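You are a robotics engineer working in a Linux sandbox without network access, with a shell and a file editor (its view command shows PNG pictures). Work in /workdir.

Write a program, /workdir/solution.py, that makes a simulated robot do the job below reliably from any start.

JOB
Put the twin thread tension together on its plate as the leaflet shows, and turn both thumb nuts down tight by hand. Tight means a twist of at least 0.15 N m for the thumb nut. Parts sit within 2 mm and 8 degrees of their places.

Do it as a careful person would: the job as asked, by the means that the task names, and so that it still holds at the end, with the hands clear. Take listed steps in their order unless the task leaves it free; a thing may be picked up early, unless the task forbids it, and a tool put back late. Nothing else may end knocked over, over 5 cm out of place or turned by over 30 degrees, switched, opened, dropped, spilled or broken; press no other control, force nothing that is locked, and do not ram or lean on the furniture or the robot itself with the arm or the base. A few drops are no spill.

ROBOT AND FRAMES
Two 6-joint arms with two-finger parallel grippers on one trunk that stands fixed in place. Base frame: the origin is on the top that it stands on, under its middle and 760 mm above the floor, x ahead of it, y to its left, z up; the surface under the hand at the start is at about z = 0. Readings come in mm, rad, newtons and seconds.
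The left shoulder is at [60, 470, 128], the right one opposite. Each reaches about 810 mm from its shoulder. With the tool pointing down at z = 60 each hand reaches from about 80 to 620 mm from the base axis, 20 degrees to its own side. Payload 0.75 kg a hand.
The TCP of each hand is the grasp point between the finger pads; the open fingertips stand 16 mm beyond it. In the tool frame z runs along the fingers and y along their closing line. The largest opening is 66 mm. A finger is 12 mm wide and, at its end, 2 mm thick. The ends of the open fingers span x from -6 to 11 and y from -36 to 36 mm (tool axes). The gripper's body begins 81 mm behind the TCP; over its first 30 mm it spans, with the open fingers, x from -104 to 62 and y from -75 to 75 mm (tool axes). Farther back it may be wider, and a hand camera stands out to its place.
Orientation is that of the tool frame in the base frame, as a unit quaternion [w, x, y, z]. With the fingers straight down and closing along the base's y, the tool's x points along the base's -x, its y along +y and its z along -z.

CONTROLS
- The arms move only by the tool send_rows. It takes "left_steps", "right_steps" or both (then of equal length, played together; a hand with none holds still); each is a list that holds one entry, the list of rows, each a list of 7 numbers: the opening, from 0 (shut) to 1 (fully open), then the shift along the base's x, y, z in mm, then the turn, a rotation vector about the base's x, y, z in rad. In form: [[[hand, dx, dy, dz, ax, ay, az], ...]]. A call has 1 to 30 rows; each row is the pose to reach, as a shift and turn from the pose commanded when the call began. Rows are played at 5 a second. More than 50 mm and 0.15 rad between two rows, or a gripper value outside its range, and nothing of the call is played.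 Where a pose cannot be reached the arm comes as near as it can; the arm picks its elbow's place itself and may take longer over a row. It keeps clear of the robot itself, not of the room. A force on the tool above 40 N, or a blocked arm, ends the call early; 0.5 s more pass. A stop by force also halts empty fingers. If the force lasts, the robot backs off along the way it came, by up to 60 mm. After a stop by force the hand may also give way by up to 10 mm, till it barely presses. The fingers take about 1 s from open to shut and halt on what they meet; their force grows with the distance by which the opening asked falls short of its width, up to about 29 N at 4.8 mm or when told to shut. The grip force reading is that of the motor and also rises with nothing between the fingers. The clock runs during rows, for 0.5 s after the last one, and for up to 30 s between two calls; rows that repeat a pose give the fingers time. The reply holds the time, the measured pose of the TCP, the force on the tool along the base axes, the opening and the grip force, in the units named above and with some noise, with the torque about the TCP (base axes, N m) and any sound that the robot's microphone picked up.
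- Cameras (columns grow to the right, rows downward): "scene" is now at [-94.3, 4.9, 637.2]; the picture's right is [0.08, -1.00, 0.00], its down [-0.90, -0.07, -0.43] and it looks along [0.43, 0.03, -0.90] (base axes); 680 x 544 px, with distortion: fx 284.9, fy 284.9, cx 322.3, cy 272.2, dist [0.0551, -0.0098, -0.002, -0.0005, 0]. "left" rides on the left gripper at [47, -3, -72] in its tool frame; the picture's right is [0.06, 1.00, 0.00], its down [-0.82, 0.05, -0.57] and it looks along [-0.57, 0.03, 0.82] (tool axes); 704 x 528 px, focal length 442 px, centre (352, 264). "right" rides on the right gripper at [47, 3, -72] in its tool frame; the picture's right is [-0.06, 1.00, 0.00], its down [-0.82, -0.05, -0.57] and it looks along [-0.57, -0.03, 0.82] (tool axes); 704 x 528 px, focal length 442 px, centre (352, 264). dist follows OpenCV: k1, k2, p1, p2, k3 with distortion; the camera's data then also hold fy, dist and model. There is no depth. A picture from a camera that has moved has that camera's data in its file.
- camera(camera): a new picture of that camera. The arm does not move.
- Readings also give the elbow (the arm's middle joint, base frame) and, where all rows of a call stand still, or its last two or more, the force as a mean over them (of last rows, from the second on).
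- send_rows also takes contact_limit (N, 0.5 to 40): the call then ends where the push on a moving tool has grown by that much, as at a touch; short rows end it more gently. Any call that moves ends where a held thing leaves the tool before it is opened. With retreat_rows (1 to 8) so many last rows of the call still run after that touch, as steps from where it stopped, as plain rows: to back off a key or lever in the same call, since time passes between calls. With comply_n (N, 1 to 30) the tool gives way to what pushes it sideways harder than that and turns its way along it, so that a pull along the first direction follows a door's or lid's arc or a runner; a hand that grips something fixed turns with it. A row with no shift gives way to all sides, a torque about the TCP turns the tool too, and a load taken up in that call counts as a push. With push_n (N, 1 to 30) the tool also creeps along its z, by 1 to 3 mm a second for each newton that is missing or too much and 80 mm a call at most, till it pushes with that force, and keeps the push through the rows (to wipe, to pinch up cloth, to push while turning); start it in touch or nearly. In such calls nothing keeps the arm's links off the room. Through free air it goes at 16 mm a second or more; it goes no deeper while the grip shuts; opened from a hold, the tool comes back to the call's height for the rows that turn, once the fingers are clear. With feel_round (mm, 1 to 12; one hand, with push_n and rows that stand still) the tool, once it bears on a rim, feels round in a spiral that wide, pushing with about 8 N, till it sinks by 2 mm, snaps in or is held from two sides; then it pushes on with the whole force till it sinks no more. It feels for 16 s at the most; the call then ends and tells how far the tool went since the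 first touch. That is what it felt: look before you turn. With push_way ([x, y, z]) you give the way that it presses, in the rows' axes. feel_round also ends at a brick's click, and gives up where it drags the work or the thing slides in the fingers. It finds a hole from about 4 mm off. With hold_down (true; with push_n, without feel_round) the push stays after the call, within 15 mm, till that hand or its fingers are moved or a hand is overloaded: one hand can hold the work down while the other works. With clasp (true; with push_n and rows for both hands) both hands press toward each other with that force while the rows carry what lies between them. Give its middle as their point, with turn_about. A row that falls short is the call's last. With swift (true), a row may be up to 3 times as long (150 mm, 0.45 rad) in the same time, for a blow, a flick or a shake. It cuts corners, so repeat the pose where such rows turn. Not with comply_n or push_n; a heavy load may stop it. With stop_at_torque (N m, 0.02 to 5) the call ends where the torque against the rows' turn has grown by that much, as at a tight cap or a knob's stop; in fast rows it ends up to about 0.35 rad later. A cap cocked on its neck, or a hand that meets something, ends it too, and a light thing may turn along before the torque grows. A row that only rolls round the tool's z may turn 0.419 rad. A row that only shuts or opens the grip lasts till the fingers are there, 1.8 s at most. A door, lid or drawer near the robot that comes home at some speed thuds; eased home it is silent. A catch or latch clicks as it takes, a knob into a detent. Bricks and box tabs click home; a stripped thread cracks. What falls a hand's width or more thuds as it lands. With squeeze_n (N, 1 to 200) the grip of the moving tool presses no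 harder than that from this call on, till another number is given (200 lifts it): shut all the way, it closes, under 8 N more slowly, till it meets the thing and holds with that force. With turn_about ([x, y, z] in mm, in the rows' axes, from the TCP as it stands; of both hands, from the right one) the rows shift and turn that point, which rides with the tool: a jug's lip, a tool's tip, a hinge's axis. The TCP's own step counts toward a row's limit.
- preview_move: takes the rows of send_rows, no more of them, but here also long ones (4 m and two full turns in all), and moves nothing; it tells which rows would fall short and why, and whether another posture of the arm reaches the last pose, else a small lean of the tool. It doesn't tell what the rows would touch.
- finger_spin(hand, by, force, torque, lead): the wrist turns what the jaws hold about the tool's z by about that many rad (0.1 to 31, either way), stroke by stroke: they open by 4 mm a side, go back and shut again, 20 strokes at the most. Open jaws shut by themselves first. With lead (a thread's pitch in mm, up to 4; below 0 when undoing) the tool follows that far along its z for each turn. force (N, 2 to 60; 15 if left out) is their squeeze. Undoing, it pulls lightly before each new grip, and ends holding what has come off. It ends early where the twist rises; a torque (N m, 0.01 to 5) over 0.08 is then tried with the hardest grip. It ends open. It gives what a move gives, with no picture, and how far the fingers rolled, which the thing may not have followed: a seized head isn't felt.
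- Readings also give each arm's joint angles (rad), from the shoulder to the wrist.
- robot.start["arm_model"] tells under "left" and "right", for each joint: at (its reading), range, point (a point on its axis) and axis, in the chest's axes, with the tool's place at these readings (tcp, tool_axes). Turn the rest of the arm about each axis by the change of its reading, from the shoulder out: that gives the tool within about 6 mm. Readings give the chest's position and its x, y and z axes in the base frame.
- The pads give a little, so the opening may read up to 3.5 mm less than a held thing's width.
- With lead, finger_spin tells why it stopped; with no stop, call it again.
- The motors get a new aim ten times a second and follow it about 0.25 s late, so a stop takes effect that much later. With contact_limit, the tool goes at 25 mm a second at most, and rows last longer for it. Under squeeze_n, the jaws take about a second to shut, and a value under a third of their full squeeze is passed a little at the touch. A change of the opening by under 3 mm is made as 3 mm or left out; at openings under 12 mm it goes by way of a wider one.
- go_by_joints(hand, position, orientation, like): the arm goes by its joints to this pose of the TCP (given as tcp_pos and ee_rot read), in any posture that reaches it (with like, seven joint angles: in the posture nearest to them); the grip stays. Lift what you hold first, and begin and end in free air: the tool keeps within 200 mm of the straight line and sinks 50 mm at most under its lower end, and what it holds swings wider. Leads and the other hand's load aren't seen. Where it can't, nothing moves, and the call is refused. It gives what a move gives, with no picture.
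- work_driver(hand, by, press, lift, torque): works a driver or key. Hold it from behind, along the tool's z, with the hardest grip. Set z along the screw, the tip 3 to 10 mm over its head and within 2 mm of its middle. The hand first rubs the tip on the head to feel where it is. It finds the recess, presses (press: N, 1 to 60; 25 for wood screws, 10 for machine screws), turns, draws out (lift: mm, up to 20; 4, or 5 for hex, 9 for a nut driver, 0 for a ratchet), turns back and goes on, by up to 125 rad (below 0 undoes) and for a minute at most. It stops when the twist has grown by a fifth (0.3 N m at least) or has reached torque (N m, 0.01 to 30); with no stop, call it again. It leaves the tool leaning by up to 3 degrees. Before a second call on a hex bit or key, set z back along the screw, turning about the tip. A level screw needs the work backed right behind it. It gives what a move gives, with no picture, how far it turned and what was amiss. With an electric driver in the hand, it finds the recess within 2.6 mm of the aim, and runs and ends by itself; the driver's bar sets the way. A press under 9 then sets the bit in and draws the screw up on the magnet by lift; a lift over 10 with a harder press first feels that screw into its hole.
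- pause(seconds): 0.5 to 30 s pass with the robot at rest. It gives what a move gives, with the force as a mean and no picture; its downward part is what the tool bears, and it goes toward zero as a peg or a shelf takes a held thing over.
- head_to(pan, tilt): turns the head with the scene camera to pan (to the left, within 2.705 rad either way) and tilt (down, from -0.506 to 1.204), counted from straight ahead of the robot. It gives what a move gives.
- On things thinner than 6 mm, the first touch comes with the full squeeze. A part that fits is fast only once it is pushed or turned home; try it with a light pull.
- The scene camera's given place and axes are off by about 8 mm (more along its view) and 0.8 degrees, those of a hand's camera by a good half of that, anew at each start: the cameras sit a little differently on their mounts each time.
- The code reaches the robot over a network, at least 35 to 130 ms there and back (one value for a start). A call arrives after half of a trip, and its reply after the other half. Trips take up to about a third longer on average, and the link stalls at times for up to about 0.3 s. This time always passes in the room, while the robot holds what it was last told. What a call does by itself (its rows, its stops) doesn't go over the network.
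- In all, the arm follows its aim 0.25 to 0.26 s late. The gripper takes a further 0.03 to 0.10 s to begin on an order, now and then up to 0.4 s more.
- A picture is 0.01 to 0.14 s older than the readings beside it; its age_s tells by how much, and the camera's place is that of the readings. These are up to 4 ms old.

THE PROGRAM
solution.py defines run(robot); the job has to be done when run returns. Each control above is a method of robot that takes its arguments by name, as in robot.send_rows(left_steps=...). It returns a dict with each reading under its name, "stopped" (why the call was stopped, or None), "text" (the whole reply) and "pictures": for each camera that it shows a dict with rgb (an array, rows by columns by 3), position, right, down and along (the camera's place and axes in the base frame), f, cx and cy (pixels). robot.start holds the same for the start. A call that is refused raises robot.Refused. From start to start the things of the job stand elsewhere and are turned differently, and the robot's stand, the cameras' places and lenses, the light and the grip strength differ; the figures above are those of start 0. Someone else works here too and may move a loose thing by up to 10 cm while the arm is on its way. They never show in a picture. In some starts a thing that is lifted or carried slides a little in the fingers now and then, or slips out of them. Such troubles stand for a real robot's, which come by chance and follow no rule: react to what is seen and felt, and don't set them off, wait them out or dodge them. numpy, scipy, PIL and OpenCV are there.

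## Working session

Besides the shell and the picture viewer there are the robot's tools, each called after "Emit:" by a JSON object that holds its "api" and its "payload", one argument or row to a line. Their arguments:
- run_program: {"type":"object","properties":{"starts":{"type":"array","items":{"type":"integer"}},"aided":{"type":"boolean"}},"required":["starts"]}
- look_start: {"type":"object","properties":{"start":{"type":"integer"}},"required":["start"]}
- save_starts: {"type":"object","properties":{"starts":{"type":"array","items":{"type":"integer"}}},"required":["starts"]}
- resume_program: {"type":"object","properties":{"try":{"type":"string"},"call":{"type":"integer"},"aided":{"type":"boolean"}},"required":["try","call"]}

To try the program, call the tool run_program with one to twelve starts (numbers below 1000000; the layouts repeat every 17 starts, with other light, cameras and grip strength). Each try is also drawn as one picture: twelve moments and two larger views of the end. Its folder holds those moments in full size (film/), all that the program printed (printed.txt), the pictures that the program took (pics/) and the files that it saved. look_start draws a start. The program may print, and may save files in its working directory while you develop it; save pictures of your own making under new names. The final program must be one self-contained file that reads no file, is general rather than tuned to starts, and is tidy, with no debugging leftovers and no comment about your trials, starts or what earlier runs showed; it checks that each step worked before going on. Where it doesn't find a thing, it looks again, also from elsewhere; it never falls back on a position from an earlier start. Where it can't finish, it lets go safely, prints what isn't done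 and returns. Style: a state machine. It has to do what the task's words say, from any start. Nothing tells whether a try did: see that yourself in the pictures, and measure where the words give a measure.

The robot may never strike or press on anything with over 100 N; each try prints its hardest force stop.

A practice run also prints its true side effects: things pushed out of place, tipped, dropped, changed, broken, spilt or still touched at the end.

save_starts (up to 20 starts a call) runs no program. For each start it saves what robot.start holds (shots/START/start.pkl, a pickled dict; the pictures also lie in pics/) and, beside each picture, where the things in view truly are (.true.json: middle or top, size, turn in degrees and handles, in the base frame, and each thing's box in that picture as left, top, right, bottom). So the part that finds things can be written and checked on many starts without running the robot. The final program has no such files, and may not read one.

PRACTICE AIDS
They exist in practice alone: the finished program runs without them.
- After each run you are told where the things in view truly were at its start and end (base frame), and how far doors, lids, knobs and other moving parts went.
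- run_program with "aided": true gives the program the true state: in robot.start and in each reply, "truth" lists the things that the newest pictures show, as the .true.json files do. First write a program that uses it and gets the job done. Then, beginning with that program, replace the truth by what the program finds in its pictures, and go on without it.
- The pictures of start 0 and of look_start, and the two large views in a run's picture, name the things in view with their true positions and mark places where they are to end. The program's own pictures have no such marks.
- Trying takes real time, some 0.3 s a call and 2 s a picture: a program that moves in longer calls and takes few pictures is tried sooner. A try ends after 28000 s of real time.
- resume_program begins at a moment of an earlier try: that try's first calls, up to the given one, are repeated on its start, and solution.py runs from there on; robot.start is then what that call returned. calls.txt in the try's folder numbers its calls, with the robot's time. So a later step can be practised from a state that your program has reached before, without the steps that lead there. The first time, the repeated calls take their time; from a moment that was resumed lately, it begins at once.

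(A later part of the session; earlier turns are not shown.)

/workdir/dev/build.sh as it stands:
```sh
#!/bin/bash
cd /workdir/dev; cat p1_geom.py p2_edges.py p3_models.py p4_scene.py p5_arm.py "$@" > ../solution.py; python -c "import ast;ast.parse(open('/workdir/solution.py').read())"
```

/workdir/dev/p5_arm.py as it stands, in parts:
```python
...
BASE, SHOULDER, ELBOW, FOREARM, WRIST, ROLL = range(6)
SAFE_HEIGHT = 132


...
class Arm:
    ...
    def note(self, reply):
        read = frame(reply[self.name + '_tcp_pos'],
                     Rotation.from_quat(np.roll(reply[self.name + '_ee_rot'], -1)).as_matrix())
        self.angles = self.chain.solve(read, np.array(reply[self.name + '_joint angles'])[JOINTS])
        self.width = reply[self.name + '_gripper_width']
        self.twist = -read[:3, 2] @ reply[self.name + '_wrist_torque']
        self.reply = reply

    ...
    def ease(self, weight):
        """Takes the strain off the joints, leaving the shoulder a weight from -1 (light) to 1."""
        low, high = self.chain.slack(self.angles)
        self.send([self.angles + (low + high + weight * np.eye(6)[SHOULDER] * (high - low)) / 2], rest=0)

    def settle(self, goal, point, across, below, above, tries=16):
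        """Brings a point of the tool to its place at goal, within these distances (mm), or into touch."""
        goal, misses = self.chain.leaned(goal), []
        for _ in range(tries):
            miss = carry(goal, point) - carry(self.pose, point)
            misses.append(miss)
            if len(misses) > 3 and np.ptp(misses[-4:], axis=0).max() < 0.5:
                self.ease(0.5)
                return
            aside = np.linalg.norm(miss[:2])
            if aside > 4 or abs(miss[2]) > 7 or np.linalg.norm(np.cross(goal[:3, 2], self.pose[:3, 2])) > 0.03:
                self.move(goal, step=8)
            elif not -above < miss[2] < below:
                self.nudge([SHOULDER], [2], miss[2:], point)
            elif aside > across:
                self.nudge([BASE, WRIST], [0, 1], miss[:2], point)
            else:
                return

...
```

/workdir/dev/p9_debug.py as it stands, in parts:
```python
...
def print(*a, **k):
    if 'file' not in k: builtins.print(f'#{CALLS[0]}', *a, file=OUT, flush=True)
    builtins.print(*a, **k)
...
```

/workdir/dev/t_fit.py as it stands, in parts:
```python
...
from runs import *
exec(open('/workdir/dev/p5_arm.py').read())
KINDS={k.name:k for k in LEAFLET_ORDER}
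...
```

Emit:
{"api": "run_program", "payload": {
  "starts": [1,2,3,4,5,6],
  "aided": true
}}

```text
start 1: the program ran to its end; ended at 1060 s after 626 calls; force stops 0; side effects: none; picture: runs/045_start1/film.png
truly, at the start (base frame, mm): felt pad middle [82.0, 133.0, 24.0], turned -119.0 degrees; tension disc middle [117.0, 194.0, 24.0], turned -119.0 degrees; tension disc middle [144.0, 99.0, 24.0], turned -119.0 degrees; tension spring middle [178.0, 160.0, 33.0], turned -119.0 degrees; felt pad middle [193.0, -280.0, 24.0], turned -97.0 degrees; tension disc middle [132.0, -202.0, 24.0], turned -97.0 degrees; tension disc middle [202.0, -211.0, 24.0], turned -97.0 degrees; tension spring middle [124.0, -272.0, 33.0], turned -97.0 degrees; thumb nut middle [154.0, 27.0, 8.0], turned -90.0 degrees; thumb nut middle [286.0, -247.0, 8.0], turned 2.0 degrees; leaflet middle [478.0, 22.0, 133.0], turned -81.0 degrees; peg board middle [163.0, -241.0, 14.0], turned -97.0 degrees; peg board middle [130.0, 146.0, 14.0], turned -119.0 degrees; leaflet middle [399.0, -690.0, 133.0], turned -90.0 degrees
truly, at the end (base frame, mm): felt pad middle [230.0, 16.0, 48.0], turned -72.0 degrees; tension disc middle [230.0, 16.0, 56.0], turned -45.0 degrees; tension disc middle [230.0, 16.0, 52.0], turned -42.0 degrees; tension spring middle [230.0, 16.0, 69.0], turned -82.0 degrees; felt pad middle [230.0, -56.0, 48.0], turned -135.0 degrees; tension disc middle [230.0, -56.0, 56.0], turned 135.0 degrees; tension disc middle [230.0, -56.0, 52.0], turned -141.0 degrees; tension spring middle [230.0, -56.0, 69.0], turned -180.0 degrees; thumb nut middle [230.0, 16.0, 93.0], turned -55.0 degrees; thumb nut middle [230.0, -56.0, 93.0], turned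 -164.0 degrees; peg board middle [163.0, -241.0, 14.0], turned -97.0 degrees; peg board middle [130.0, 146.0, 14.0], turned -119.0 degrees; large red heel lift middle [187.0, -680.0, 23.0], turned -90.0 degrees; leaflet middle [399.0, -690.0, 133.0], turned -90.0 degrees; large brown heel lift middle [185.0, -770.0, 23.0], turned -90.0 degrees; lift board middle [188.0, -770.0, 10.0], turned -90.0 degrees
left felt pad: PUT at r=139 lean 0.2 [154. 368.   0.]
right tension disc: PUT at r=137 lean 0 [ 160. -376.    0.]
left tension disc: PUT at r=140 lean 0.2 [179. 396.   0.]
right thumb nut: PUT at r=144 lean 0 [ 104. -333.    0.]
Done: the nuts are tight at 0.00 and 0.00 N m.
cpu 414 calls 626

start 2: the program ran to its end; ended at 1554 s after 2759 calls; force stops 0; side effects: none; picture: runs/045_start2/film.png
truly, at the start (base frame, mm): felt pad middle [227.0, 137.0, 24.0], turned -84.0 degrees; tension disc middle [221.0, 207.0, 24.0], turned -84.0 degrees; tension disc middle [297.0, 144.0, 24.0], turned -84.0 degrees; tension spring middle [290.0, 213.0, 33.0], turned -84.0 degrees; felt pad middle [307.0, -341.0, 24.0], turned -99.0 degrees; tension disc middle [249.0, -260.0, 24.0], turned -99.0 degrees; tension disc middle [318.0, -272.0, 24.0], turned -99.0 degrees; tension spring middle [237.0, -329.0, 33.0], turned -99.0 degrees; thumb nut middle [77.0, 86.0, 8.0], turned 87.0 degrees; thumb nut middle [188.0, -410.0, 8.0], turned -47.0 degrees; leaflet middle [497.0, 4.0, 133.0], turned -80.0 degrees; peg board middle [278.0, -300.0, 14.0], turned -99.0 degrees; peg board middle [259.0, 175.0, 14.0], turned -84.0 degrees
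truly, at the end (base frame, mm): felt pad middle [280.0, -34.0, 48.0], turned 43.0 degrees; tension disc middle [280.0, -34.0, 56.0], turned 40.0 degrees; tension spring middle [279.0, -34.0, 69.0], turned 23.0 degrees; felt pad middle [280.0, -106.0, 48.0], turned 164.0 degrees; tension disc middle [280.0, -106.0, 52.0], turned -134.0 degrees; tension disc middle [60.0, -351.0, 2.0], turned -120.0 degrees; tension spring middle [280.0, -106.0, 65.0], turned -99.0 degrees; thumb nut middle [280.0, -34.0, 93.0], turned 28.0 degrees; thumb nut middle [280.0, -106.0, 93.0], turned -76.0 degrees; peg board middle [277.0, -301.0, 14.0], turned -99.0 degrees; peg board middle [259.0, 175.0, 14.0], turned -84.0 degrees; large red heel lift middle [237.0, -730.0, 23.0], turned -90.0 degrees; leaflet middle [449.0, -740.0, 133.0], turned -90.0 degrees
right felt pad: PUT at r=143 lean 0 [ 120. -340.    0.]
right tension disc: PUT at r=139 lean 0.2 [ 144. -359.    0.]
right tension disc: it is not where it was expected
right tension disc: the hand cannot get at it
right tension disc: the hand cannot get at it
right tension disc: the hand cannot get at it
FAILED right tension disc
left thumb nut: PUT at r=139 lean 0.2 [160. 373.   0.]
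right thumb nut: PUT at r=138 lean 0.2 [ 102. -339.    0.]
Done: the nuts are tight at 0.00 and 0.00 N m.
cpu 736 calls 2759

start 3: the program ran to its end; ended at 1723 s after 2850 calls; force stops 2, the hardest at 44 N; side effects: none; picture: runs/045_start3/film.png
truly, at the start (base frame, mm): felt pad middle [216.0, 261.0, 24.0], turned -90.0 degrees; tension disc middle [216.0, 331.0, 24.0], turned -90.0 degrees; tension disc middle [286.0, 260.0, 24.0], turned -90.0 degrees; tension spring middle [286.0, 330.0, 33.0], turned -90.0 degrees; felt pad middle [287.0, -158.0, 24.0], turned -101.0 degrees; tension disc middle [232.0, -75.0, 24.0], turned -101.0 degrees; tension disc middle [301.0, -89.0, 24.0], turned -101.0 degrees; tension spring middle [218.0, -144.0, 33.0], turned -101.0 degrees; thumb nut middle [305.0, 90.0, 8.0], turned -7.0 degrees; thumb nut middle [142.0, -218.0, 8.0], turned 68.0 degrees; peg board middle [260.0, -117.0, 14.0], turned -101.0 degrees; peg board middle [251.0, 295.0, 14.0], turned -90.0 degrees; leaflet middle [496.0, 93.0, 133.0], turned -96.0 degrees
truly, at the end (base frame, mm): felt pad middle [230.0, 116.0, 48.0], turned 41.0 degrees; tension disc middle [230.0, 116.0, 56.0], turned -80.0 degrees; tension disc middle [230.0, 116.0, 52.0], turned 5.0 degrees; tension spring middle [230.0, 116.0, 69.0], turned 0.0 degrees; felt pad middle [230.0, 44.0, 48.0], turned 154.0 degrees; tension disc middle [230.0, 45.0, 56.0], turned 135.0 degrees; tension disc middle [230.0, 44.0, 52.0], turned 165.0 degrees; tension spring middle [230.0, 44.0, 69.0], turned 168.0 degrees; thumb nut middle [230.0, 116.0, 93.0], turned -11.0 degrees; thumb nut middle [230.0, 44.0, 93.0], turned -14.0 degrees; peg board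 middle [251.0, 295.0, 14.0], turned -90.0 degrees; large red heel lift middle [187.0, -580.0, 23.0], turned -90.0 degrees; leaflet middle [399.0, -590.0, 133.0], turned -90.0 degrees; peg board middle [260.0, -115.0, 14.0], turned -101.0 degrees; large brown heel lift middle [185.0, -670.0, 23.0], turned -90.0 degrees; lift board middle [188.0, -670.0, 10.0], turned -90.0 degrees
left felt pad: PUT at r=131 lean 0.2 [172. 403.   0.]
left felt pad: the left arm was stopped: stopped in row 3 (left hand): the force on the tool passed its limit at 42 N (the readings are from after the stop); the commanded pose is now the measured one
left felt pad: it is not where it was expected
left felt pad: it is set down to be taken anew
right felt pad: PUT at r=144 lean 0 [ 123. -340.    0.]
left tension disc: PUT at r=139 lean 0.2 [155. 369.   0.]
right tension disc: PUT at r=133 lean 0.2 [ 168. -393.    0.]
right tension disc: the right arm was stopped: stopped in row 3 (right hand): the force on the tool passed its limit at 44 N (the readings are from after the stop); the commanded pose is now the measured one
right tension spring: PUT at r=136 lean 0.2 [ 118. -347.    0.]
right thumb nut: PUT at r=139 lean 0.2 [ 115. -342.    0.]
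Done: the nuts are tight at 0.00 and 0.00 N m.
cpu 751 calls 2850

start 4: the program ran to its end; ended at 1031 s after 644 calls; force stops 0; side effects: none; picture: runs/045_start4/film.png
truly, at the start (base frame, mm): felt pad middle [138.0, 235.0, 24.0], turned -98.0 degrees; tension disc middle [148.0, 304.0, 24.0], turned -98.0 degrees; tension disc middle [207.0, 225.0, 24.0], turned -98.0 degrees; tension spring middle [217.0, 294.0, 33.0], turned -98.0 degrees; felt pad middle [205.0, -195.0, 24.0], turned -129.0 degrees; tension disc middle [195.0, -97.0, 24.0], turned -129.0 degrees; tension disc middle [249.0, -141.0, 24.0], turned -129.0 degrees; tension spring middle [151.0, -152.0, 33.0], turned -129.0 degrees; thumb nut middle [183.0, 79.0, 8.0], turned -88.0 degrees; thumb nut middle [248.0, -397.0, 8.0], turned -97.0 degrees; leaflet middle [537.0, -21.0, 133.0], turned -77.0 degrees; peg board middle [200.0, -146.0, 14.0], turned -129.0 degrees; peg board middle [178.0, 265.0, 14.0], turned -98.0 degrees
truly, at the end (base frame, mm): felt pad middle [280.0, 66.0, 48.0], turned 48.0 degrees; tension disc middle [280.0, 66.0, 56.0], turned -48.0 degrees; tension disc middle [280.0, 66.0, 52.0], turned -42.0 degrees; tension spring middle [280.0, 66.0, 69.0], turned -84.0 degrees; felt pad middle [280.0, -6.0, 48.0], turned -137.0 degrees; tension disc middle [280.0, -6.0, 56.0], turned 133.0 degrees; tension disc middle [280.0, -6.0, 52.0], turned -137.0 degrees; tension spring middle [280.0, -6.0, 69.0], turned 134.0 degrees; thumb nut middle [280.0, 66.0, 93.0], turned 19.0 degrees; thumb nut middle [280.0, -6.0, 93.0], turned -137.0 degrees; peg board middle [178.0, 265.0, 14.0], turned -98.0 degrees; peg board middle [200.0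, -146.0, 14.0], turned -129.0 degrees; large red heel lift middle [237.0, -630.0, 23.0], turned -90.0 degrees; leaflet middle [449.0, -640.0, 133.0], turned -90.0 degrees; large brown heel lift middle [235.0, -720.0, 23.0], turned -90.0 degrees; lift board middle [238.0, -720.0, 10.0], turned -90.0 degrees
left tension disc: PUT at r=143 lean 0 [172. 380.   0.]
right tension spring: PUT at r=144 lean 0 [ 150. -358.    0.]
left thumb nut: PUT at r=131 lean 0.2 [141. 367.   0.]
right thumb nut: PUT at r=136 lean 0.2 [ 148. -367.    0.]
Done: the nuts are tight at 0.00 and 0.00 N m.
cpu 425 calls 644

start 5: the program ran to its end; ended at 1463 s after 1205 calls; force stops 0; side effects: none; picture: runs/045_start5/film.png
truly, at the start (base frame, mm): felt pad middle [268.0, 154.0, 24.0], turned -102.0 degrees; tension disc middle [283.0, 222.0, 24.0], turned -102.0 degrees; tension disc middle [336.0, 139.0, 24.0], turned -102.0 degrees; tension spring middle [351.0, 207.0, 33.0], turned -102.0 degrees; felt pad middle [332.0, -276.0, 24.0], turned -80.0 degrees; tension disc middle [250.0, -219.0, 24.0], turned -80.0 degrees; tension disc middle [319.0, -207.0, 24.0], turned -80.0 degrees; tension spring middle [263.0, -288.0, 33.0], turned -80.0 degrees; thumb nut middle [301.0, 305.0, 8.0], turned 85.0 degrees; thumb nut middle [93.0, -340.0, 8.0], turned 176.0 degrees; peg board middle [310.0, 180.0, 14.0], turned -102.0 degrees; leaflet middle [525.0, 36.0, 133.0], turned -94.0 degrees; peg board middle [291.0, -247.0, 14.0], turned -80.0 degrees
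truly, at the end (base frame, mm): felt pad middle [280.0, -34.0, 48.0], turned 50.0 degrees; tension disc middle [280.0, -34.0, 56.0], turned -2.0 degrees; tension disc middle [280.0, -34.0, 52.0], turned -10.0 degrees; tension spring middle [280.0, -33.0, 69.0], turned -46.0 degrees; felt pad middle [280.0, -105.0, 48.0], turned -164.0 degrees; tension disc middle [280.0, -106.0, 56.0], turned -142.0 degrees; tension disc middle [280.0, -106.0, 52.0], turned 107.0 degrees; tension spring middle [280.0, -107.0, 69.0], turned -97.0 degrees; thumb nut middle [280.0, -34.0, 93.0], turned -170.0 degrees; thumb nut middle [280.0, -106.0, 93.0], turned 103.0 degrees; peg board middle [291.0, -247.0, 14.0], turned -80.0 degrees; peg board middle [311.0, 179.0, 14.0], turned -102.0 degrees; large red heel lift middle [237.0, -730.0, 23.0], turned -90.0 degrees; leaflet middle [449.0, -740.0, 133.0], turned -90.0 degrees
left felt pad: PUT at r=145 lean 0 [160. 366.   0.]
right tension disc: PUT at r=124 lean 0.2 [ 169. -410.    0.]
right tension disc: the right arm was stopped: stopped in row 5 (right hand): the held thing left the tool; the commanded pose is now the measured one
right tension disc: PUT at r=135 lean 0.2 [ 151. -371.    0.]
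left tension spring: PUT at r=144 lean 0 [156. 364.   0.]
left tension spring: it is not where it was expected
right tension spring: PUT at r=144 lean 0 [ 163. -369.    0.]
left thumb nut: PUT at r=127 lean 0.2 [130. 365.   0.]
Done: the nuts are tight at 0.00 and 0.00 N m.
cpu 534 calls 1205

start 6: the program ran to its end; ended at 1179 s after 969 calls; force stops 1, the hardest at 40 N; side effects: none; picture: runs/045_start6/film.png
truly, at the start (base frame, mm): felt pad middle [92.0, 172.0, 24.0], turned -81.0 degrees; tension disc middle [81.0, 241.0, 24.0], turned -81.0 degrees; tension disc middle [162.0, 183.0, 24.0], turned -81.0 degrees; tension spring middle [150.0, 252.0, 33.0], turned -81.0 degrees; felt pad middle [218.0, -216.0, 24.0], turned -81.0 degrees; tension disc middle [138.0, -158.0, 24.0], turned -81.0 degrees; tension disc middle [207.0, -147.0, 24.0], turned -81.0 degrees; tension spring middle [149.0, -227.0, 33.0], turned -81.0 degrees; thumb nut middle [288.0, 151.0, 8.0], turned -94.0 degrees; thumb nut middle [305.0, -343.0, 8.0], turned 73.0 degrees; leaflet middle [451.0, -21.0, 133.0], turned -97.0 degrees; peg board middle [121.0, 212.0, 14.0], turned -81.0 degrees; peg board middle [178.0, -187.0, 14.0], turned -81.0 degrees
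truly, at the end (base frame, mm): felt pad middle [229.0, 66.0, 48.0], turned 46.0 degrees; tension disc middle [230.0, 66.0, 56.0], turned 62.0 degrees; tension disc middle [230.0, 66.0, 52.0], turned -46.0 degrees; tension spring middle [231.0, 66.0, 69.0], turned -24.0 degrees; felt pad middle [230.0, -6.0, 48.0], turned -137.0 degrees; tension disc middle [230.0, -7.0, 56.0], turned 133.0 degrees; tension disc middle [230.0, -6.0, 52.0], turned -137.0 degrees; tension spring middle [231.0, -6.0, 69.0], turned -175.0 degrees; thumb nut middle [230.0, 66.0, 93.0], turned 13.0 degrees; thumb nut middle [230.0, -6.0, 93.0], turned -17.0 degrees; peg board middle [121.0, 212.0, 14.0], turned -81.0 degrees; peg board middle [178.0, -187.0, 14.0], turned -81.0 degrees; large red heel lift middle [187.0, -630.0, 23.0], turned -90.0 degrees; leaflet middle [399.0, -640.0, 133.0], turned -90.0 degrees; large brown heel lift middle [185.0, -720.0, 23.0], turned -90.0 degrees; lift board middle [188.0, -720.0, 10.0], turned -90.0 degrees
right felt pad: PUT at r=132 lean 0.2 [ 163. -388.    0.]
left tension disc: PUT at r=137 lean 0 [123. 348.   0.]
right tension disc: the right arm was stopped: stopped in row 6 (right hand): the held thing left the tool; the commanded pose is now the measured one
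left tension spring: PUT at r=125 lean 0.2 [161. 396.   0.]
left tension spring: the left arm was stopped: stopped in row 3 (left hand): the force on the tool passed its limit at 40 N (the readings are from after the stop); the commanded pose is now the measured one
left thumb nut: PUT at r=126 lean 0.2 [156. 389.   0.]
Done: the nuts are tight at 0.00 and 0.00 N m.
cpu 497 calls 969
```

```bash
cd /workdir; for r in 3 6; do grep -n "passed its limit" runs/045_start$r/trace.txt | grep -v '!!' | cut -d: -f1 | while read n; do echo "--- start $r"; sed -n "$((n-14)),$((n))p" runs/045_start$r/trace.txt | sed 's/  */ /g; s/\[ /[/g' | cut -c1-170; done; done
```

```text
--- start 3
 #37 l move n=24 daim [336 -489 366 2 135 2166] dq [341 -471 349 5 127 2170] lead [-4 -16 4 0 4 -8] at [119.4 381.7 145.2] F [5.4 -5.1 2.9] w 65.9 err [-0.91 -1.04 0.24]
 #39 REACH [172.61 404. 2.77] yaw -0.83 lean 0.00
 #40 l move n=16 daim [-592 -78 11 -5 63 -1697] dq [-578 -86 22 -7 58 -1685] lead [-18 -7 -7 2 8 -20] at [142. 436.8 147. ] F [4.2 -4.3 0. ] w 65.9 err [-0.29 -0.46 -0.74
 #41 RECOGNISE near [163.6 394.89 0. ] (array([170.15, 404.29, -1.16]), array([0., 0., 1.]))
== #41 left felt pad take t=88.6
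 #325 REACH [170.15 404.29 0.84] yaw -0.54 lean 0.20
 #326 l move n=10 daim [164 581 65 5 -436 457] dq [148 565 57 6 -417 441] lead [-2 9 1 1 -10 -4] at [181.2 396.5 56. ] F [-0.2 -0.2 5.1] w 51.5 err [-1.41 -0.35 0.91]
 #327 fit outline 0.98/59 at [171.63 404.17 -0.42] moved [1.48 -0.12 0.73] tilt [0.38 -0.66] 1
 #328 l move n=6 daim [-10 99 83 -7 -182 -10] dq [-12 105 81 -2 -187 -16] lead [1 3 4 -3 -6 3] at [178.2 400.8 18.8] F [0.6 -1.4 5.8] w 51.5 err [0.58 0.2 0.3 ]
 #329 fit outline 1.00/60 at [171.46 403.89 -0.04] moved [-0.18 -0.29 0.39] tilt [0.62 -0.38] 1
 #330 l nudge n=2 daim [0 30 0 0 0 0] dq [2 17 0 -3 -2 1] lead [-1 17 4 -1 -4 2] at [177. 401.7 16.5] F [-5.1 3.4 25.1] w 51.1 err 
 #331 l nudge n=2 daim [0 12 0 0 0 0] dq [-1 9 -5 2 4 -7] lead [0 21 9 -2 -8 8] at [177.2 401.5 16.3] F [-7.7 6. 36.7] w 51.1 err 
 #332 !! stopped in row 3 (left hand): the force on the tool passed its limit at 42 N (the readings are from after the stop); the commanded pose is now the measured one
 #332 l nudge n=2 daim [0 10 0 0 0 0] dq [1 0 -1 -2 1 2] lead [0 0 0 0 0 0] at [177.3 401.6 16.4] F [-0.1 4.2 10.2] w 51.1 err 
#332 left felt pad: the left arm was stopped: stopped in row 3 (left hand): the force on the tool passed its limit at 42 N (the readings are from after the stop); the com
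--- start 3
 #1240 r move n=25 daim [-112 -902 829 0 81 1795] dq [-103 -888 807 0 85 1797] lead [-7 -12 2 0 4 -6] at [136.2 -380. 145.1] F [5.5 4. 1.8] w 65.9 err [-0.61 0.35 0.08]
 #1242 REACH [165.33 -393.68 8.78] yaw 0.93 lean 0.00
 #1243 r move n=18 daim [-387 -132 17 -5 117 -1663] dq [-385 -141 19 -5 119 -1662] lead [-9 -3 0 1 3 -7] at [137.5 -430.4 153.8] F [1.3 3.5 2.1] w 65.9 err [-0.78 -0.78 0
 #1244 RECOGNISE near [179.17 -395.49 0. ] (array([165.21, -395.65, 4.86]), array([0., 0., 1.]))
== #1244 right tension disc take t=886.2
 #1734 REACH [165.21 -395.65 6.86] yaw 0.61 lean 0.55
 #1735 r move n=14 daim [140 937 -146 6 -237 458] dq [132 932 -151 8 -225 451] lead [0 2 5 -1 -9 0] at [191.6 -376.7 53.5] F [1. 1.3 5.4] w 46.1 err [0.09 0.38 0.64]
 #1736 fit outline 0.94/54 at [168.27 -393.81 0.39] moved [3.06 1.84 -4.47] tilt [0.13 -1.05] 1
 #1737 r move n=7 daim [5 69 96 -7 -165 -7] dq [-1 72 97 -3 -170 -6] lead [6 -1 5 -4 -4 -1] at [179.1 -386.5 15.4] F [0.6 0.5 5.3] w 46.1 err [0.73 0.21 -0.51]
 #1738 fit outline 0.95/53 at [168.44 -393.65 -0.31] moved [0.17 0.15 -0.7 ] tilt [-0.12 -0.57] 1
 #1739 r nudge n=2 daim [0 32 0 0 0 0] dq [2 5 -3 -1 2 -7] lead [4 26 7 -3 -5 7] at [179.2 -386.3 15.1] F [2.3 -0.7 26.9] w 45.7 err 
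 #1740 r nudge n=2 daim [0 18 0 0 0 0] dq [0 8 -5 0 6 -3] lead [4 36 12 -3 -11 9] at [179.2 -386.3 15. ] F [3. 0.5 38.3] w 45.7 err 
 #1741 !! stopped in row 3 (right hand): the force on the tool passed its limit at 44 N (the readings are from after the stop); the commanded pose is now the measured one
 #1741 r nudge n=2 daim [0 7 0 0 0 0] dq [1 3 -2 0 3 -4] lead [0 0 0 0 0 0] at [179.2 -386.1 15. ] F [6.4 2.3 6.2] w 45.7 err 
#1741 right tension disc: the right arm was stopped: stopped in row 3 (right hand): the force on the tool passed its limit at 44 N (the readings are from after the stop);
--- start 6
 #423 REACH [158.87 399.25 13.11] yaw -0.92 lean 0.00
 #424 l move n=16 daim [-579 -115 -20 -6 124 -1716] dq [-585 -119 -5 -3 133 -1721] lead [6 -7 -14 -2 -1 8] at [130.3 436.8 157.4] F [2.7 -2.9 -7. ] w 66.0 err [-1.4 1.7 -
 #425 RECOGNISE near [158.35 388.45 0. ] (array([162.01, 398.26, 1.21]), array([0., 0., 1.]))
== #425 left tension spring take t=665.4
 #469 REACH [162.01 398.26 3.21] yaw -0.61 lean 0.20
 #470 l move n=10 daim [166 599 102 6 -483 474] dq [176 588 84 2 -479 484] lead [-3 4 4 2 -5 -2] at [173.7 388.7 58. ] F [0.9 0.6 6.7] w 40.0 err [-0.1 -1.18 0.55]
 #471 fit outline 0.88/40 at [161.55 399.13 0.29] moved [-0.46 0.87 -0.92] tilt [0.25 -1.17] 1
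 #472 l move n=6 daim [-8 96 95 -7 -190 -9] dq [-14 92 95 -1 -187 -8] lead [2 7 4 -3 -8 -2] at [168. 395.3 20.2] F [-0.2 -1.6 6.2] w 40.0 err [0.79 0.25 0.95]
 #473 fit outline 0.92/65 at [162.34 398.77 -0.91] moved [0.79 -0.35 -1.2 ] tilt [-0.11 0.19] 0
 #474 l nudge n=2 daim [0 48 0 0 0 0] dq [2 32 2 -1 -3 0] lead [0 23 2 -2 -5 -2] at [164.7 397.5 15.6] F [-3.5 3.6 18.8] w 39.6 err 
 #475 l move n=3 daim [5 -46 8 4 -28 7] dq [0 -13 7 -1 -7 -8] lead [5 -10 3 3 -27 12] at [164.7 397.6 15.8] F [2.7 0.6 12.5] w 39.5 err [-2.63 2.33 1.63]
 #476 l nudge n=2 daim [0 29 0 0 11 0] dq [2 0 1 0 -3 3] lead [2 19 2 3 -13 10] at [164.6 397.3 15.5] F [-5.9 6.9 24.1] w 39.3 err 
 #477 !! stopped in row 3 (left hand): the force on the tool passed its limit at 40 N (the readings are from after the stop); the commanded pose is now the measured one
 #477 l nudge n=2 daim [0 12 0 0 0 0] dq [-2 1 -1 0 2 -4] lead [0 0 0 0 0 0] at [164.7 397.5 15.6] F [0.1 2.5 12.7] w 39.6 err 
#477 left tension spring: the left arm was stopped: stopped in row 3 (left hand): the force on the tool passed its limit at 40 N (the readings are from after the stop); t
```

```bash
cd /workdir; n=$(grep -n "it is not where it was expected" runs/045_start2/trace.txt | head -1 | cut -d: -f1); sed -n "$((n-24)),$((n))p" runs/045_start2/trace.txt | sed 's/  */ /g; s/\[ /[/g' | cut -c1-170; for r in 1 2 3 4 5 6; do echo "start $r"; awk '/^==/{st=$0} /PUT/{put=1; print "  ", $0} /REACH/ && st ~ / take / && put {print "      ", $0} /advance|start_nut/{put=0}' runs/045_start$r/trace.txt | sed 's/  */ /g; s/\[ /[/g; s/lean [0-9.]* \[.*//' | awk '{printf "%s |", $0} END{print ""}' | sed 's/#[0-9]* //g; s/REACH \[[^]]*\] //g; s/tension //g'; done
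```

```text
 #208 go_by_joints 
== #208 right tension disc park t=324.9
 #209 r move n=14 daim [-367 -18 -243 -6 57 561] dq [-362 -22 -230 -5 56 562] lead [-6 2 -15 1 4 0] at [219.5 -370.4 199. ] F [-6. -2.4 -7.6] w 66.0 err [-0.52 -0.43 -0.9
== #209 right tension disc survey t=328.5
 #211 scene
== #211 right tension disc find_boards t=328.5
== #211 right tension disc read_board t=328.5
 #212 r move n=19 daim [-1 253 -92 6 -173 -1559] dq [-7 257 -96 5 -160 -1555] lead [0 -1 -11 2 -10 -4] at [278.9 -334.1 170. ] F [-7.7 -3.7 -3.6] w 66.0 err [0.06 -0.72 -
 #213 fit board_outline 1.00/151 at [280.69 -294.04 0.54] moved [0.93 -5.6 0.54] tilt [0.36 0.77] 1
 #213 fit part_outline tension disc 0.87/57 at [251.7 -254.2 20.7] moved [-0.09 -0.54 -1.48] tilt [0.35 0.81] 1
 #213 fit part_outline tension spring 0.99/76 at [240.53 -323.28 21.22] moved [-0.22 -0.51 -1.97] tilt [0.4 0.66] 1
 #213 fit board_outline 0.92/238 at [280.71 -294.16 0.14] moved [0.02 -0.12 -0.4 ] tilt [0.26 0.03] 0
== #213 right tension disc search t=335.9
 #214 REACH [143.77 -348.44 0. ] yaw 0.07 lean 0.00
 #215 r move n=20 daim [702 -499 411 -5 101 2186] dq [703 -494 401 -3 86 2181] lead [-1 -7 -1 -1 5 1] at [98.7 -352.2 144.8] F [0.7 4.4 1.2] w 66.0 err [-0.21 -0.68 -0.17
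 #217 REACH [143.68 -357.24 5.28] yaw 1.23 lean 0.00
 #218 r move n=17 daim [-463 -115 26 5 91 -1630] dq [-472 -121 24 5 93 -1637] lead [8 -2 1 -1 4 8] at [128.8 -400.6 150.9] F [4.4 6.5 3.4] w 66.0 err [0.01 -0.9 0.58]
 #219 RECOGNISE near [143.77 -348.44 0. ] (array([145.16, -358.14, 1.85]), array([0., 0., 1.]))
== #219 right tension disc take t=359.9
 #256 REACH [145.16 -358.14 3.85] yaw 0.92 lean 0.20
 #257 r move n=10 daim [129 576 39 1 -410 441] dq [134 578 36 1 -404 447] lead [3 -3 4 0 -3 1] at [153.7 -345.9 57.3] F [0.8 0.5 6.1] w 46.1 err [-0.16 0.71 -0.78]
 #258 fit outline 0.91/50 at [137.09 -355.95 -0.77] moved [-8.06 2.19 -2.62] tilt [0.45 0.82] 1
 #259 r move n=7 daim [42 91 101 10 -192 37] dq [40 84 99 12 -188 30] lead [6 3 6 -1 -6 9] at [141.6 -349.4 18.7] F [1.9 0. 6.9] w 46.1 err [0.33 1.06 0.55]
 #260 fit outline 0.08/3 at [135.74 -354.76 -1.43] moved [-1.35 1.19 -0.66] tilt [0.61 0.82] 1
#260 right tension disc: it is not where it was expected
start 1
 left felt pad: PUT at r=139  | yaw -0.99 lean 0.20 | right disc: PUT at r=137  | yaw 0.89 lean 0.20 | left disc: PUT at r=140  | yaw -0.42 lean 0.20 | right thumb nut: PUT at r=144  | yaw 1.25 lean 0.00 |
start 2
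 right felt pad: PUT at r=143  | yaw 1.29 lean 0.20 | right disc: PUT at r=139  | yaw 0.92 lean 0.20 | yaw -2.10 lean 0.00 | left thumb nut: PUT at r=139  | yaw -0.60 lean 0.20 | yaw 0.30 lean 0.00 | right thumb nut: PUT at r=138  | yaw 1.27 lean 0.20 |
start 3
 left felt pad: PUT at r=131  | yaw -0.54 lean 0.20 | yaw -0.54 lean 0.20 | yaw -1.81 lean 0.00 | right felt pad: PUT at r=144  | yaw 1.42 lean 0.20 | left disc: PUT at r=139  | yaw -0.82 lean 0.20 | right disc: PUT at r=133  | yaw 0.61 lean 0.55 | yaw 0.63 lean 0.20 | right spring: PUT at r=136  | yaw 1.30 lean 0.20 | right thumb nut: PUT at r=139  | yaw 1.32 lean 0.20 |
start 4
 left disc: PUT at r=143  | yaw -0.54 lean 0.20 | right spring: PUT at r=144  | yaw 1.04 lean 0.00 | left thumb nut: PUT at r=131  | yaw -1.07 lean 0.20 | yaw 0.37 lean 0.00 | right thumb nut: PUT at r=136  | yaw 1.18 lean 0.20 |
start 5
 left felt pad: PUT at r=145  | yaw -0.93 lean 0.00 | right disc: PUT at r=124  | yaw 0.32 lean 0.35 | yaw 0.01 lean 0.35 | right disc: PUT at r=135  | yaw 1.11 lean 0.20 | left spring: PUT at r=144  | yaw -0.99 lean 0.00 | yaw -0.12 lean 0.00 | right spring: PUT at r=144  | yaw 0.94 lean 0.00 | left thumb nut: PUT at r=127  | yaw -1.13 lean 0.20 | yaw 1.35 lean 0.00 |
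start 6
 right felt pad: PUT at r=132  | yaw 0.68 lean 0.20 | left disc: PUT at r=137  | yaw -1.40 lean 0.20 | left spring: PUT at r=125  | yaw -0.61 lean 0.20 | yaw -0.61 lean 0.20 | left thumb nut: PUT at r=126  | yaw -0.86 lean 0.20 | yaw 1.57 lean 0.00 |
```

```bash
cd /workdir; python - <<'E'
import glob,gzip,pickle,numpy as np,collections
rows=collections.defaultdict(list)
n=0
for f in sorted(glob.glob('runs/*/log.pkl.gz'))[-45:]:
    L=pickle.load(gzip.open(f)); n+=1
    for m in L['moves']:
        st=m['tag'].split()[-1]
        if m['who'] in('move','nudge') and st in ('take','thread','run_down','set_down','bring','lower'):
            d=m['tcp']; r=np.hypot(d[0]-60,abs(d[1])-470)
            low = st=='take' and d[2]<30
            rows[(st,m['who'],'low' if low else '','near' if r<200 else 'far')].append(m['force'][2])
print(n)
for k,v in sorted(rows.items()):
    v=np.array(v); print(k,len(v),np.percentile(v,[50,90,99,100]).round(1),'>14:',(v>14).sum(),'>16:',(v>16).sum())
E
```

```text
45
('bring', 'move', '', 'far') 419 [-1.1  2.8  5.2  5.6] >14: 0 >16: 0
('bring', 'move', '', 'near') 1 [-0.5 -0.5 -0.5 -0.5] >14: 0 >16: 0
('lower', 'move', '', 'far') 336 [4.7 5.6 6.3 6.7] >14: 0 >16: 0
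('run_down', 'move', '', 'far') 56 [0.6 1.7 2.9 3. ] >14: 0 >16: 0
('run_down', 'nudge', '', 'far') 222 [-0.4  2.5  4.7  5.6] >14: 0 >16: 0
('set_down', 'move', '', 'far') 68 [ 4.7 29.2 33.5 33.9] >14: 12 >16: 12
('set_down', 'nudge', '', 'far') 1 [2.8 2.8 2.8 2.8] >14: 0 >16: 0
('take', 'move', '', 'far') 1464 [ 4.7  6.1 16.5 25. ] >14: 27 >16: 19
('take', 'move', '', 'near') 129 [5.1 6.6 7.4 7.9] >14: 0 >16: 0
('take', 'move', 'low', 'far') 199 [ 5.5 16.3 30.4 33.2] >14: 43 >16: 24
('take', 'move', 'low', 'near') 92 [ 6.3  7.1  8.2 12.5] >14: 0 >16: 0
('take', 'nudge', '', 'far') 1249 [3.2 4.9 6.2 9.7] >14: 0 >16: 0
('take', 'nudge', '', 'near') 21 [4.1 5.1 6.  6.1] >14: 0 >16: 0
('take', 'nudge', 'low', 'far') 421 [ 4.1 15.4 27.7 35.9] >14: 48 >16: 37
('take', 'nudge', 'low', 'near') 157 [12.7 32.9 36.9 38.3] >14: 77 >16: 76
('thread', 'move', '', 'far') 451 [4.4 5.3 5.9 6.1] >14: 0 >16: 0
('thread', 'nudge', '', 'far') 1501 [ 2.3  5.5 12.5 18.2] >14: 10 >16: 4
```

```bash
cd /workdir; python - <<'E'
import glob,gzip,pickle,numpy as np,collections
np.set_printoptions(precision=1,suppress=True)
for f in sorted(glob.glob('runs/*/log.pkl.gz'))[-45:]:
    if '045_' in f or '044_' in f: continue
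    L=pickle.load(gzip.open(f)); M=L['moves']; out=[]; last=-9
    for i,m in enumerate(M):
        st=m['tag'].split()[-1]
        if m['who'] in('move','nudge') and st in ('take','thread','run_down') and m['force'][2]>15:
            if i-last>6:
                seq=[]
                for k in M[i:i+14]:
                    seq.append(f"{k['who'][0]}{k['force'][2]:.0f}/{k['tcp'][2]:.0f}")
                    if k['who'] in ('set_fingers',): break
                nxt=[s['name'] for s in L['states'] if s['call']>m['call']][:2]
                print(f[5:18],m['call'],m['tag'].replace('tension ',''),' '.join(seq),nxt)
            last=i
E
```

```text
023_start56/l 246 left spring thread n16/95 n0/90 m4/76 e2/74 s-2/74 ['lower', 'check']
026_start0/lo 460 right spring take m18/20 n9/20 m32/20 m33/20 m30/20 e1/20 s1/21 ['bring', 'set_down']
026_start0/lo 498 right spring take n16/17 n21/17 n27/17 n28/17 e3/17 s-0/17 ['bring', 'thread']
026_start1/lo 302 left spring take m25/31 m25/30 m23/30 m22/31 e4/31 m19/31 m18/31 m19/31 e4/31 s3/35 ['retreat', 'park']
026_start1/lo 336 left spring take m21/31 m20/31 m17/31 m16/31 e6/31 m21/31 m21/31 m20/31 e3/31 s6/36 ['retreat', 'park']
026_start1/lo 368 left spring take m29/30 m29/30 m30/30 m30/30 m25/30 m25/30 e2/30 m27/30 m30/30 m30/30 m22/30 e4/30 s1/31 ['retreat', 'park']
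026_start1/lo 445 left spring take n18/16 e4/16 s1/16 ['bring', 'thread']
026_start1/lo 518 right spring take n15/16 e4/16 s1/16 ['bring', 'thread']
026_start3/lo 170 right felt pad thread n17/105 n11/105 n6/100 m5/67 e1/66 s-0/66 ['lower', 'check']
026_start3/lo 361 left spring take n24/17 n36/17 n8/17 e-3/17 s-4/17 ['retreat', 'park']
026_start3/lo 441 left spring take m16/17 e-3/17 s-0/17 ['retreat', 'park']
026_start3/lo 586 right spring take n16/15 n17/16 e-1/16 s-0/16 ['bring', 'thread']
026_start5/lo 389 left spring take n18/15 e-1/15 s2/15 ['bring', 'thread']
026_start7/lo 258 left spring take n19/26 n19/26 e7/26 s3/26 ['bring', 'thread']
026_start7/lo 390 right spring take n15/17 n16/17 n20/17 e5/17 s2/17 ['bring', 'thread']
026_start7/lo 526 right thumb nut take n22/19 m2/19 n11/19 n16/19 n8/19 e1/19 s4/21 ['bring', 'set_down']
026_start7/lo 596 right thumb nut take n18/19 n2/19 e-4/20 s-0/20 ['retreat', 'park']
026_start8/lo 326 left spring take n16/17 n13/17 n16/17 e-1/17 s0/17 ['bring', 'thread']
026_start8/lo 435 right spring take n18/17 n22/17 e1/17 s0/17 ['bring', 'thread']
026_start9/lo 549 right thumb nut thread n18/107 n11/107 n11/104 e-8/104 s-4/105 ['park']
027_start10/l 390 left spring take n19/19 n24/19 n20/19 e4/19 s0/19 ['bring', 'thread']
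027_start11/l 81 right felt pad take n26/24 n32/24 n32/24 e5/25 s1/25 ['bring', 'thread']
027_start11/l 353 left spring take n16/24 n19/24 n23/24 m16/24 e6/24 s4/24 ['bring', 'thread']
027_start11/l 419 right spring take n20/27 n23/27 n27/27 e3/27 s0/28 ['bring', 'thread']
027_start2/lo 218 left disc take m16/32 m16/31 m12/31 m12/31 m9/31 m12/31 m11/31 m12/31 e-0/31 m16/29 m13/29 m16/29 m15/29 e4/29 ['retreat', 'park']
027_start2/lo 228 left disc take m16/29 m13/29 m16/29 m15/29 e4/29 s2/29 ['retreat', 'park']
027_start2/lo 252 left disc take m16/31 m16/31 m13/31 m14/31 m14/31 e2/31 m13/29 m12/29 m16/29 m12/30 m15/30 e-0/30 s-0/30 ['retreat', 'park']
027_start2/lo 261 left disc take m16/29 m12/30 m15/30 e-0/30 s-0/30 ['retreat', 'park']
027_start2/lo 284 left disc take m15/31 m12/31 m14/31 m11/31 m11/31 e2/31 m17/29 m16/29 m16/29 m13/29 m15/29 m14/29 m13/29 e2/29 ['retreat', 'park']
027_start2/lo 325 left disc take m17/30 m15/30 m16/30 m16/30 m16/30 e-0/30 s-0/30 ['retreat', 'park']
027_start2/lo 357 left disc take m18/30 m16/30 m16/30 m16/30 e1/30 s2/30 ['retreat', 'park']
027_start2/lo 381 left disc take m16/31 m8/31 m13/31 m13/31 m10/31 e2/31 m17/30 m14/30 m16/30 m16/30 e-0/30 s-0/30 ['retreat', 'park']
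027_start2/lo 420 left disc take m16/29 m13/29 m14/29 m15/29 m12/29 e-0/29 s-1/29 ['retreat', 'park']
027_start2/lo 445 left disc take m16/32 m14/31 m17/31 m12/31 m12/31 e-0/31 m17/29 m12/30 m15/30 m13/30 m15/30 m15/30 m11/30 e-0/29 ['retreat', 'park']
027_start2/lo 576 left spring take n20/16 n20/16 e2/16 s1/16 ['bring', 'thread']
027_start2/lo 715 right spring take n17/14 e0/14 s0/14 ['bring', 'thread']
027_start4/lo 4423 right spring take n18/17 n20/17 n27/17 n32/17 e8/17 s5/17 ['bring', 'thread']
027_start7/lo 264 left spring take n16/26 n17/26 e2/26 s0/26 ['bring', 'thread']
```

```bash
cd /workdir; cp dev/p5_arm.py dev/p5_arm.514a.bak; python - <<'E'
p='dev/p5_arm.py'; s=open(p).read()
s=s.replace("SAFE_HEIGHT = 132\n","SAFE_HEIGHT, TOUCH_FORCE = 132, 15\n")
s=s.replace("""        self.twist = -read[:3, 2] @ reply[self.name + '_wrist_torque']
""","""        self.push = reply[self.name + '_wrist_force'][2]
        self.twist = -read[:3, 2] @ reply[self.name + '_wrist_torque']
""")
s=s.replace("""            if len(misses) > 3 and np.ptp(misses[-4:], axis=0).max() < 0.5:
                self.ease(0.5)
""","""            stalled = len(misses) > 3 and np.ptp(misses[-4:], axis=0).max() < 0.5
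            if stalled or self.push > TOUCH_FORCE:
                self.ease(0.5)
""")
open(p,'w').write(s)
E
diff dev/p5_arm.514a.bak dev/p5_arm.py; dev/build.sh p7_job.py p9_debug.py x7.py
```

```text
7c7
< SAFE_HEIGHT = 132
---
> SAFE_HEIGHT, TOUCH_FORCE = 132, 15
103a104
>         self.push = reply[self.name + '_wrist_force'][2]
189c190,191
<             if len(misses) > 3 and np.ptp(misses[-4:], axis=0).max() < 0.5:
---
>             stalled = len(misses) > 3 and np.ptp(misses[-4:], axis=0).max() < 0.5
>             if stalled or self.push > TOUCH_FORCE:
```

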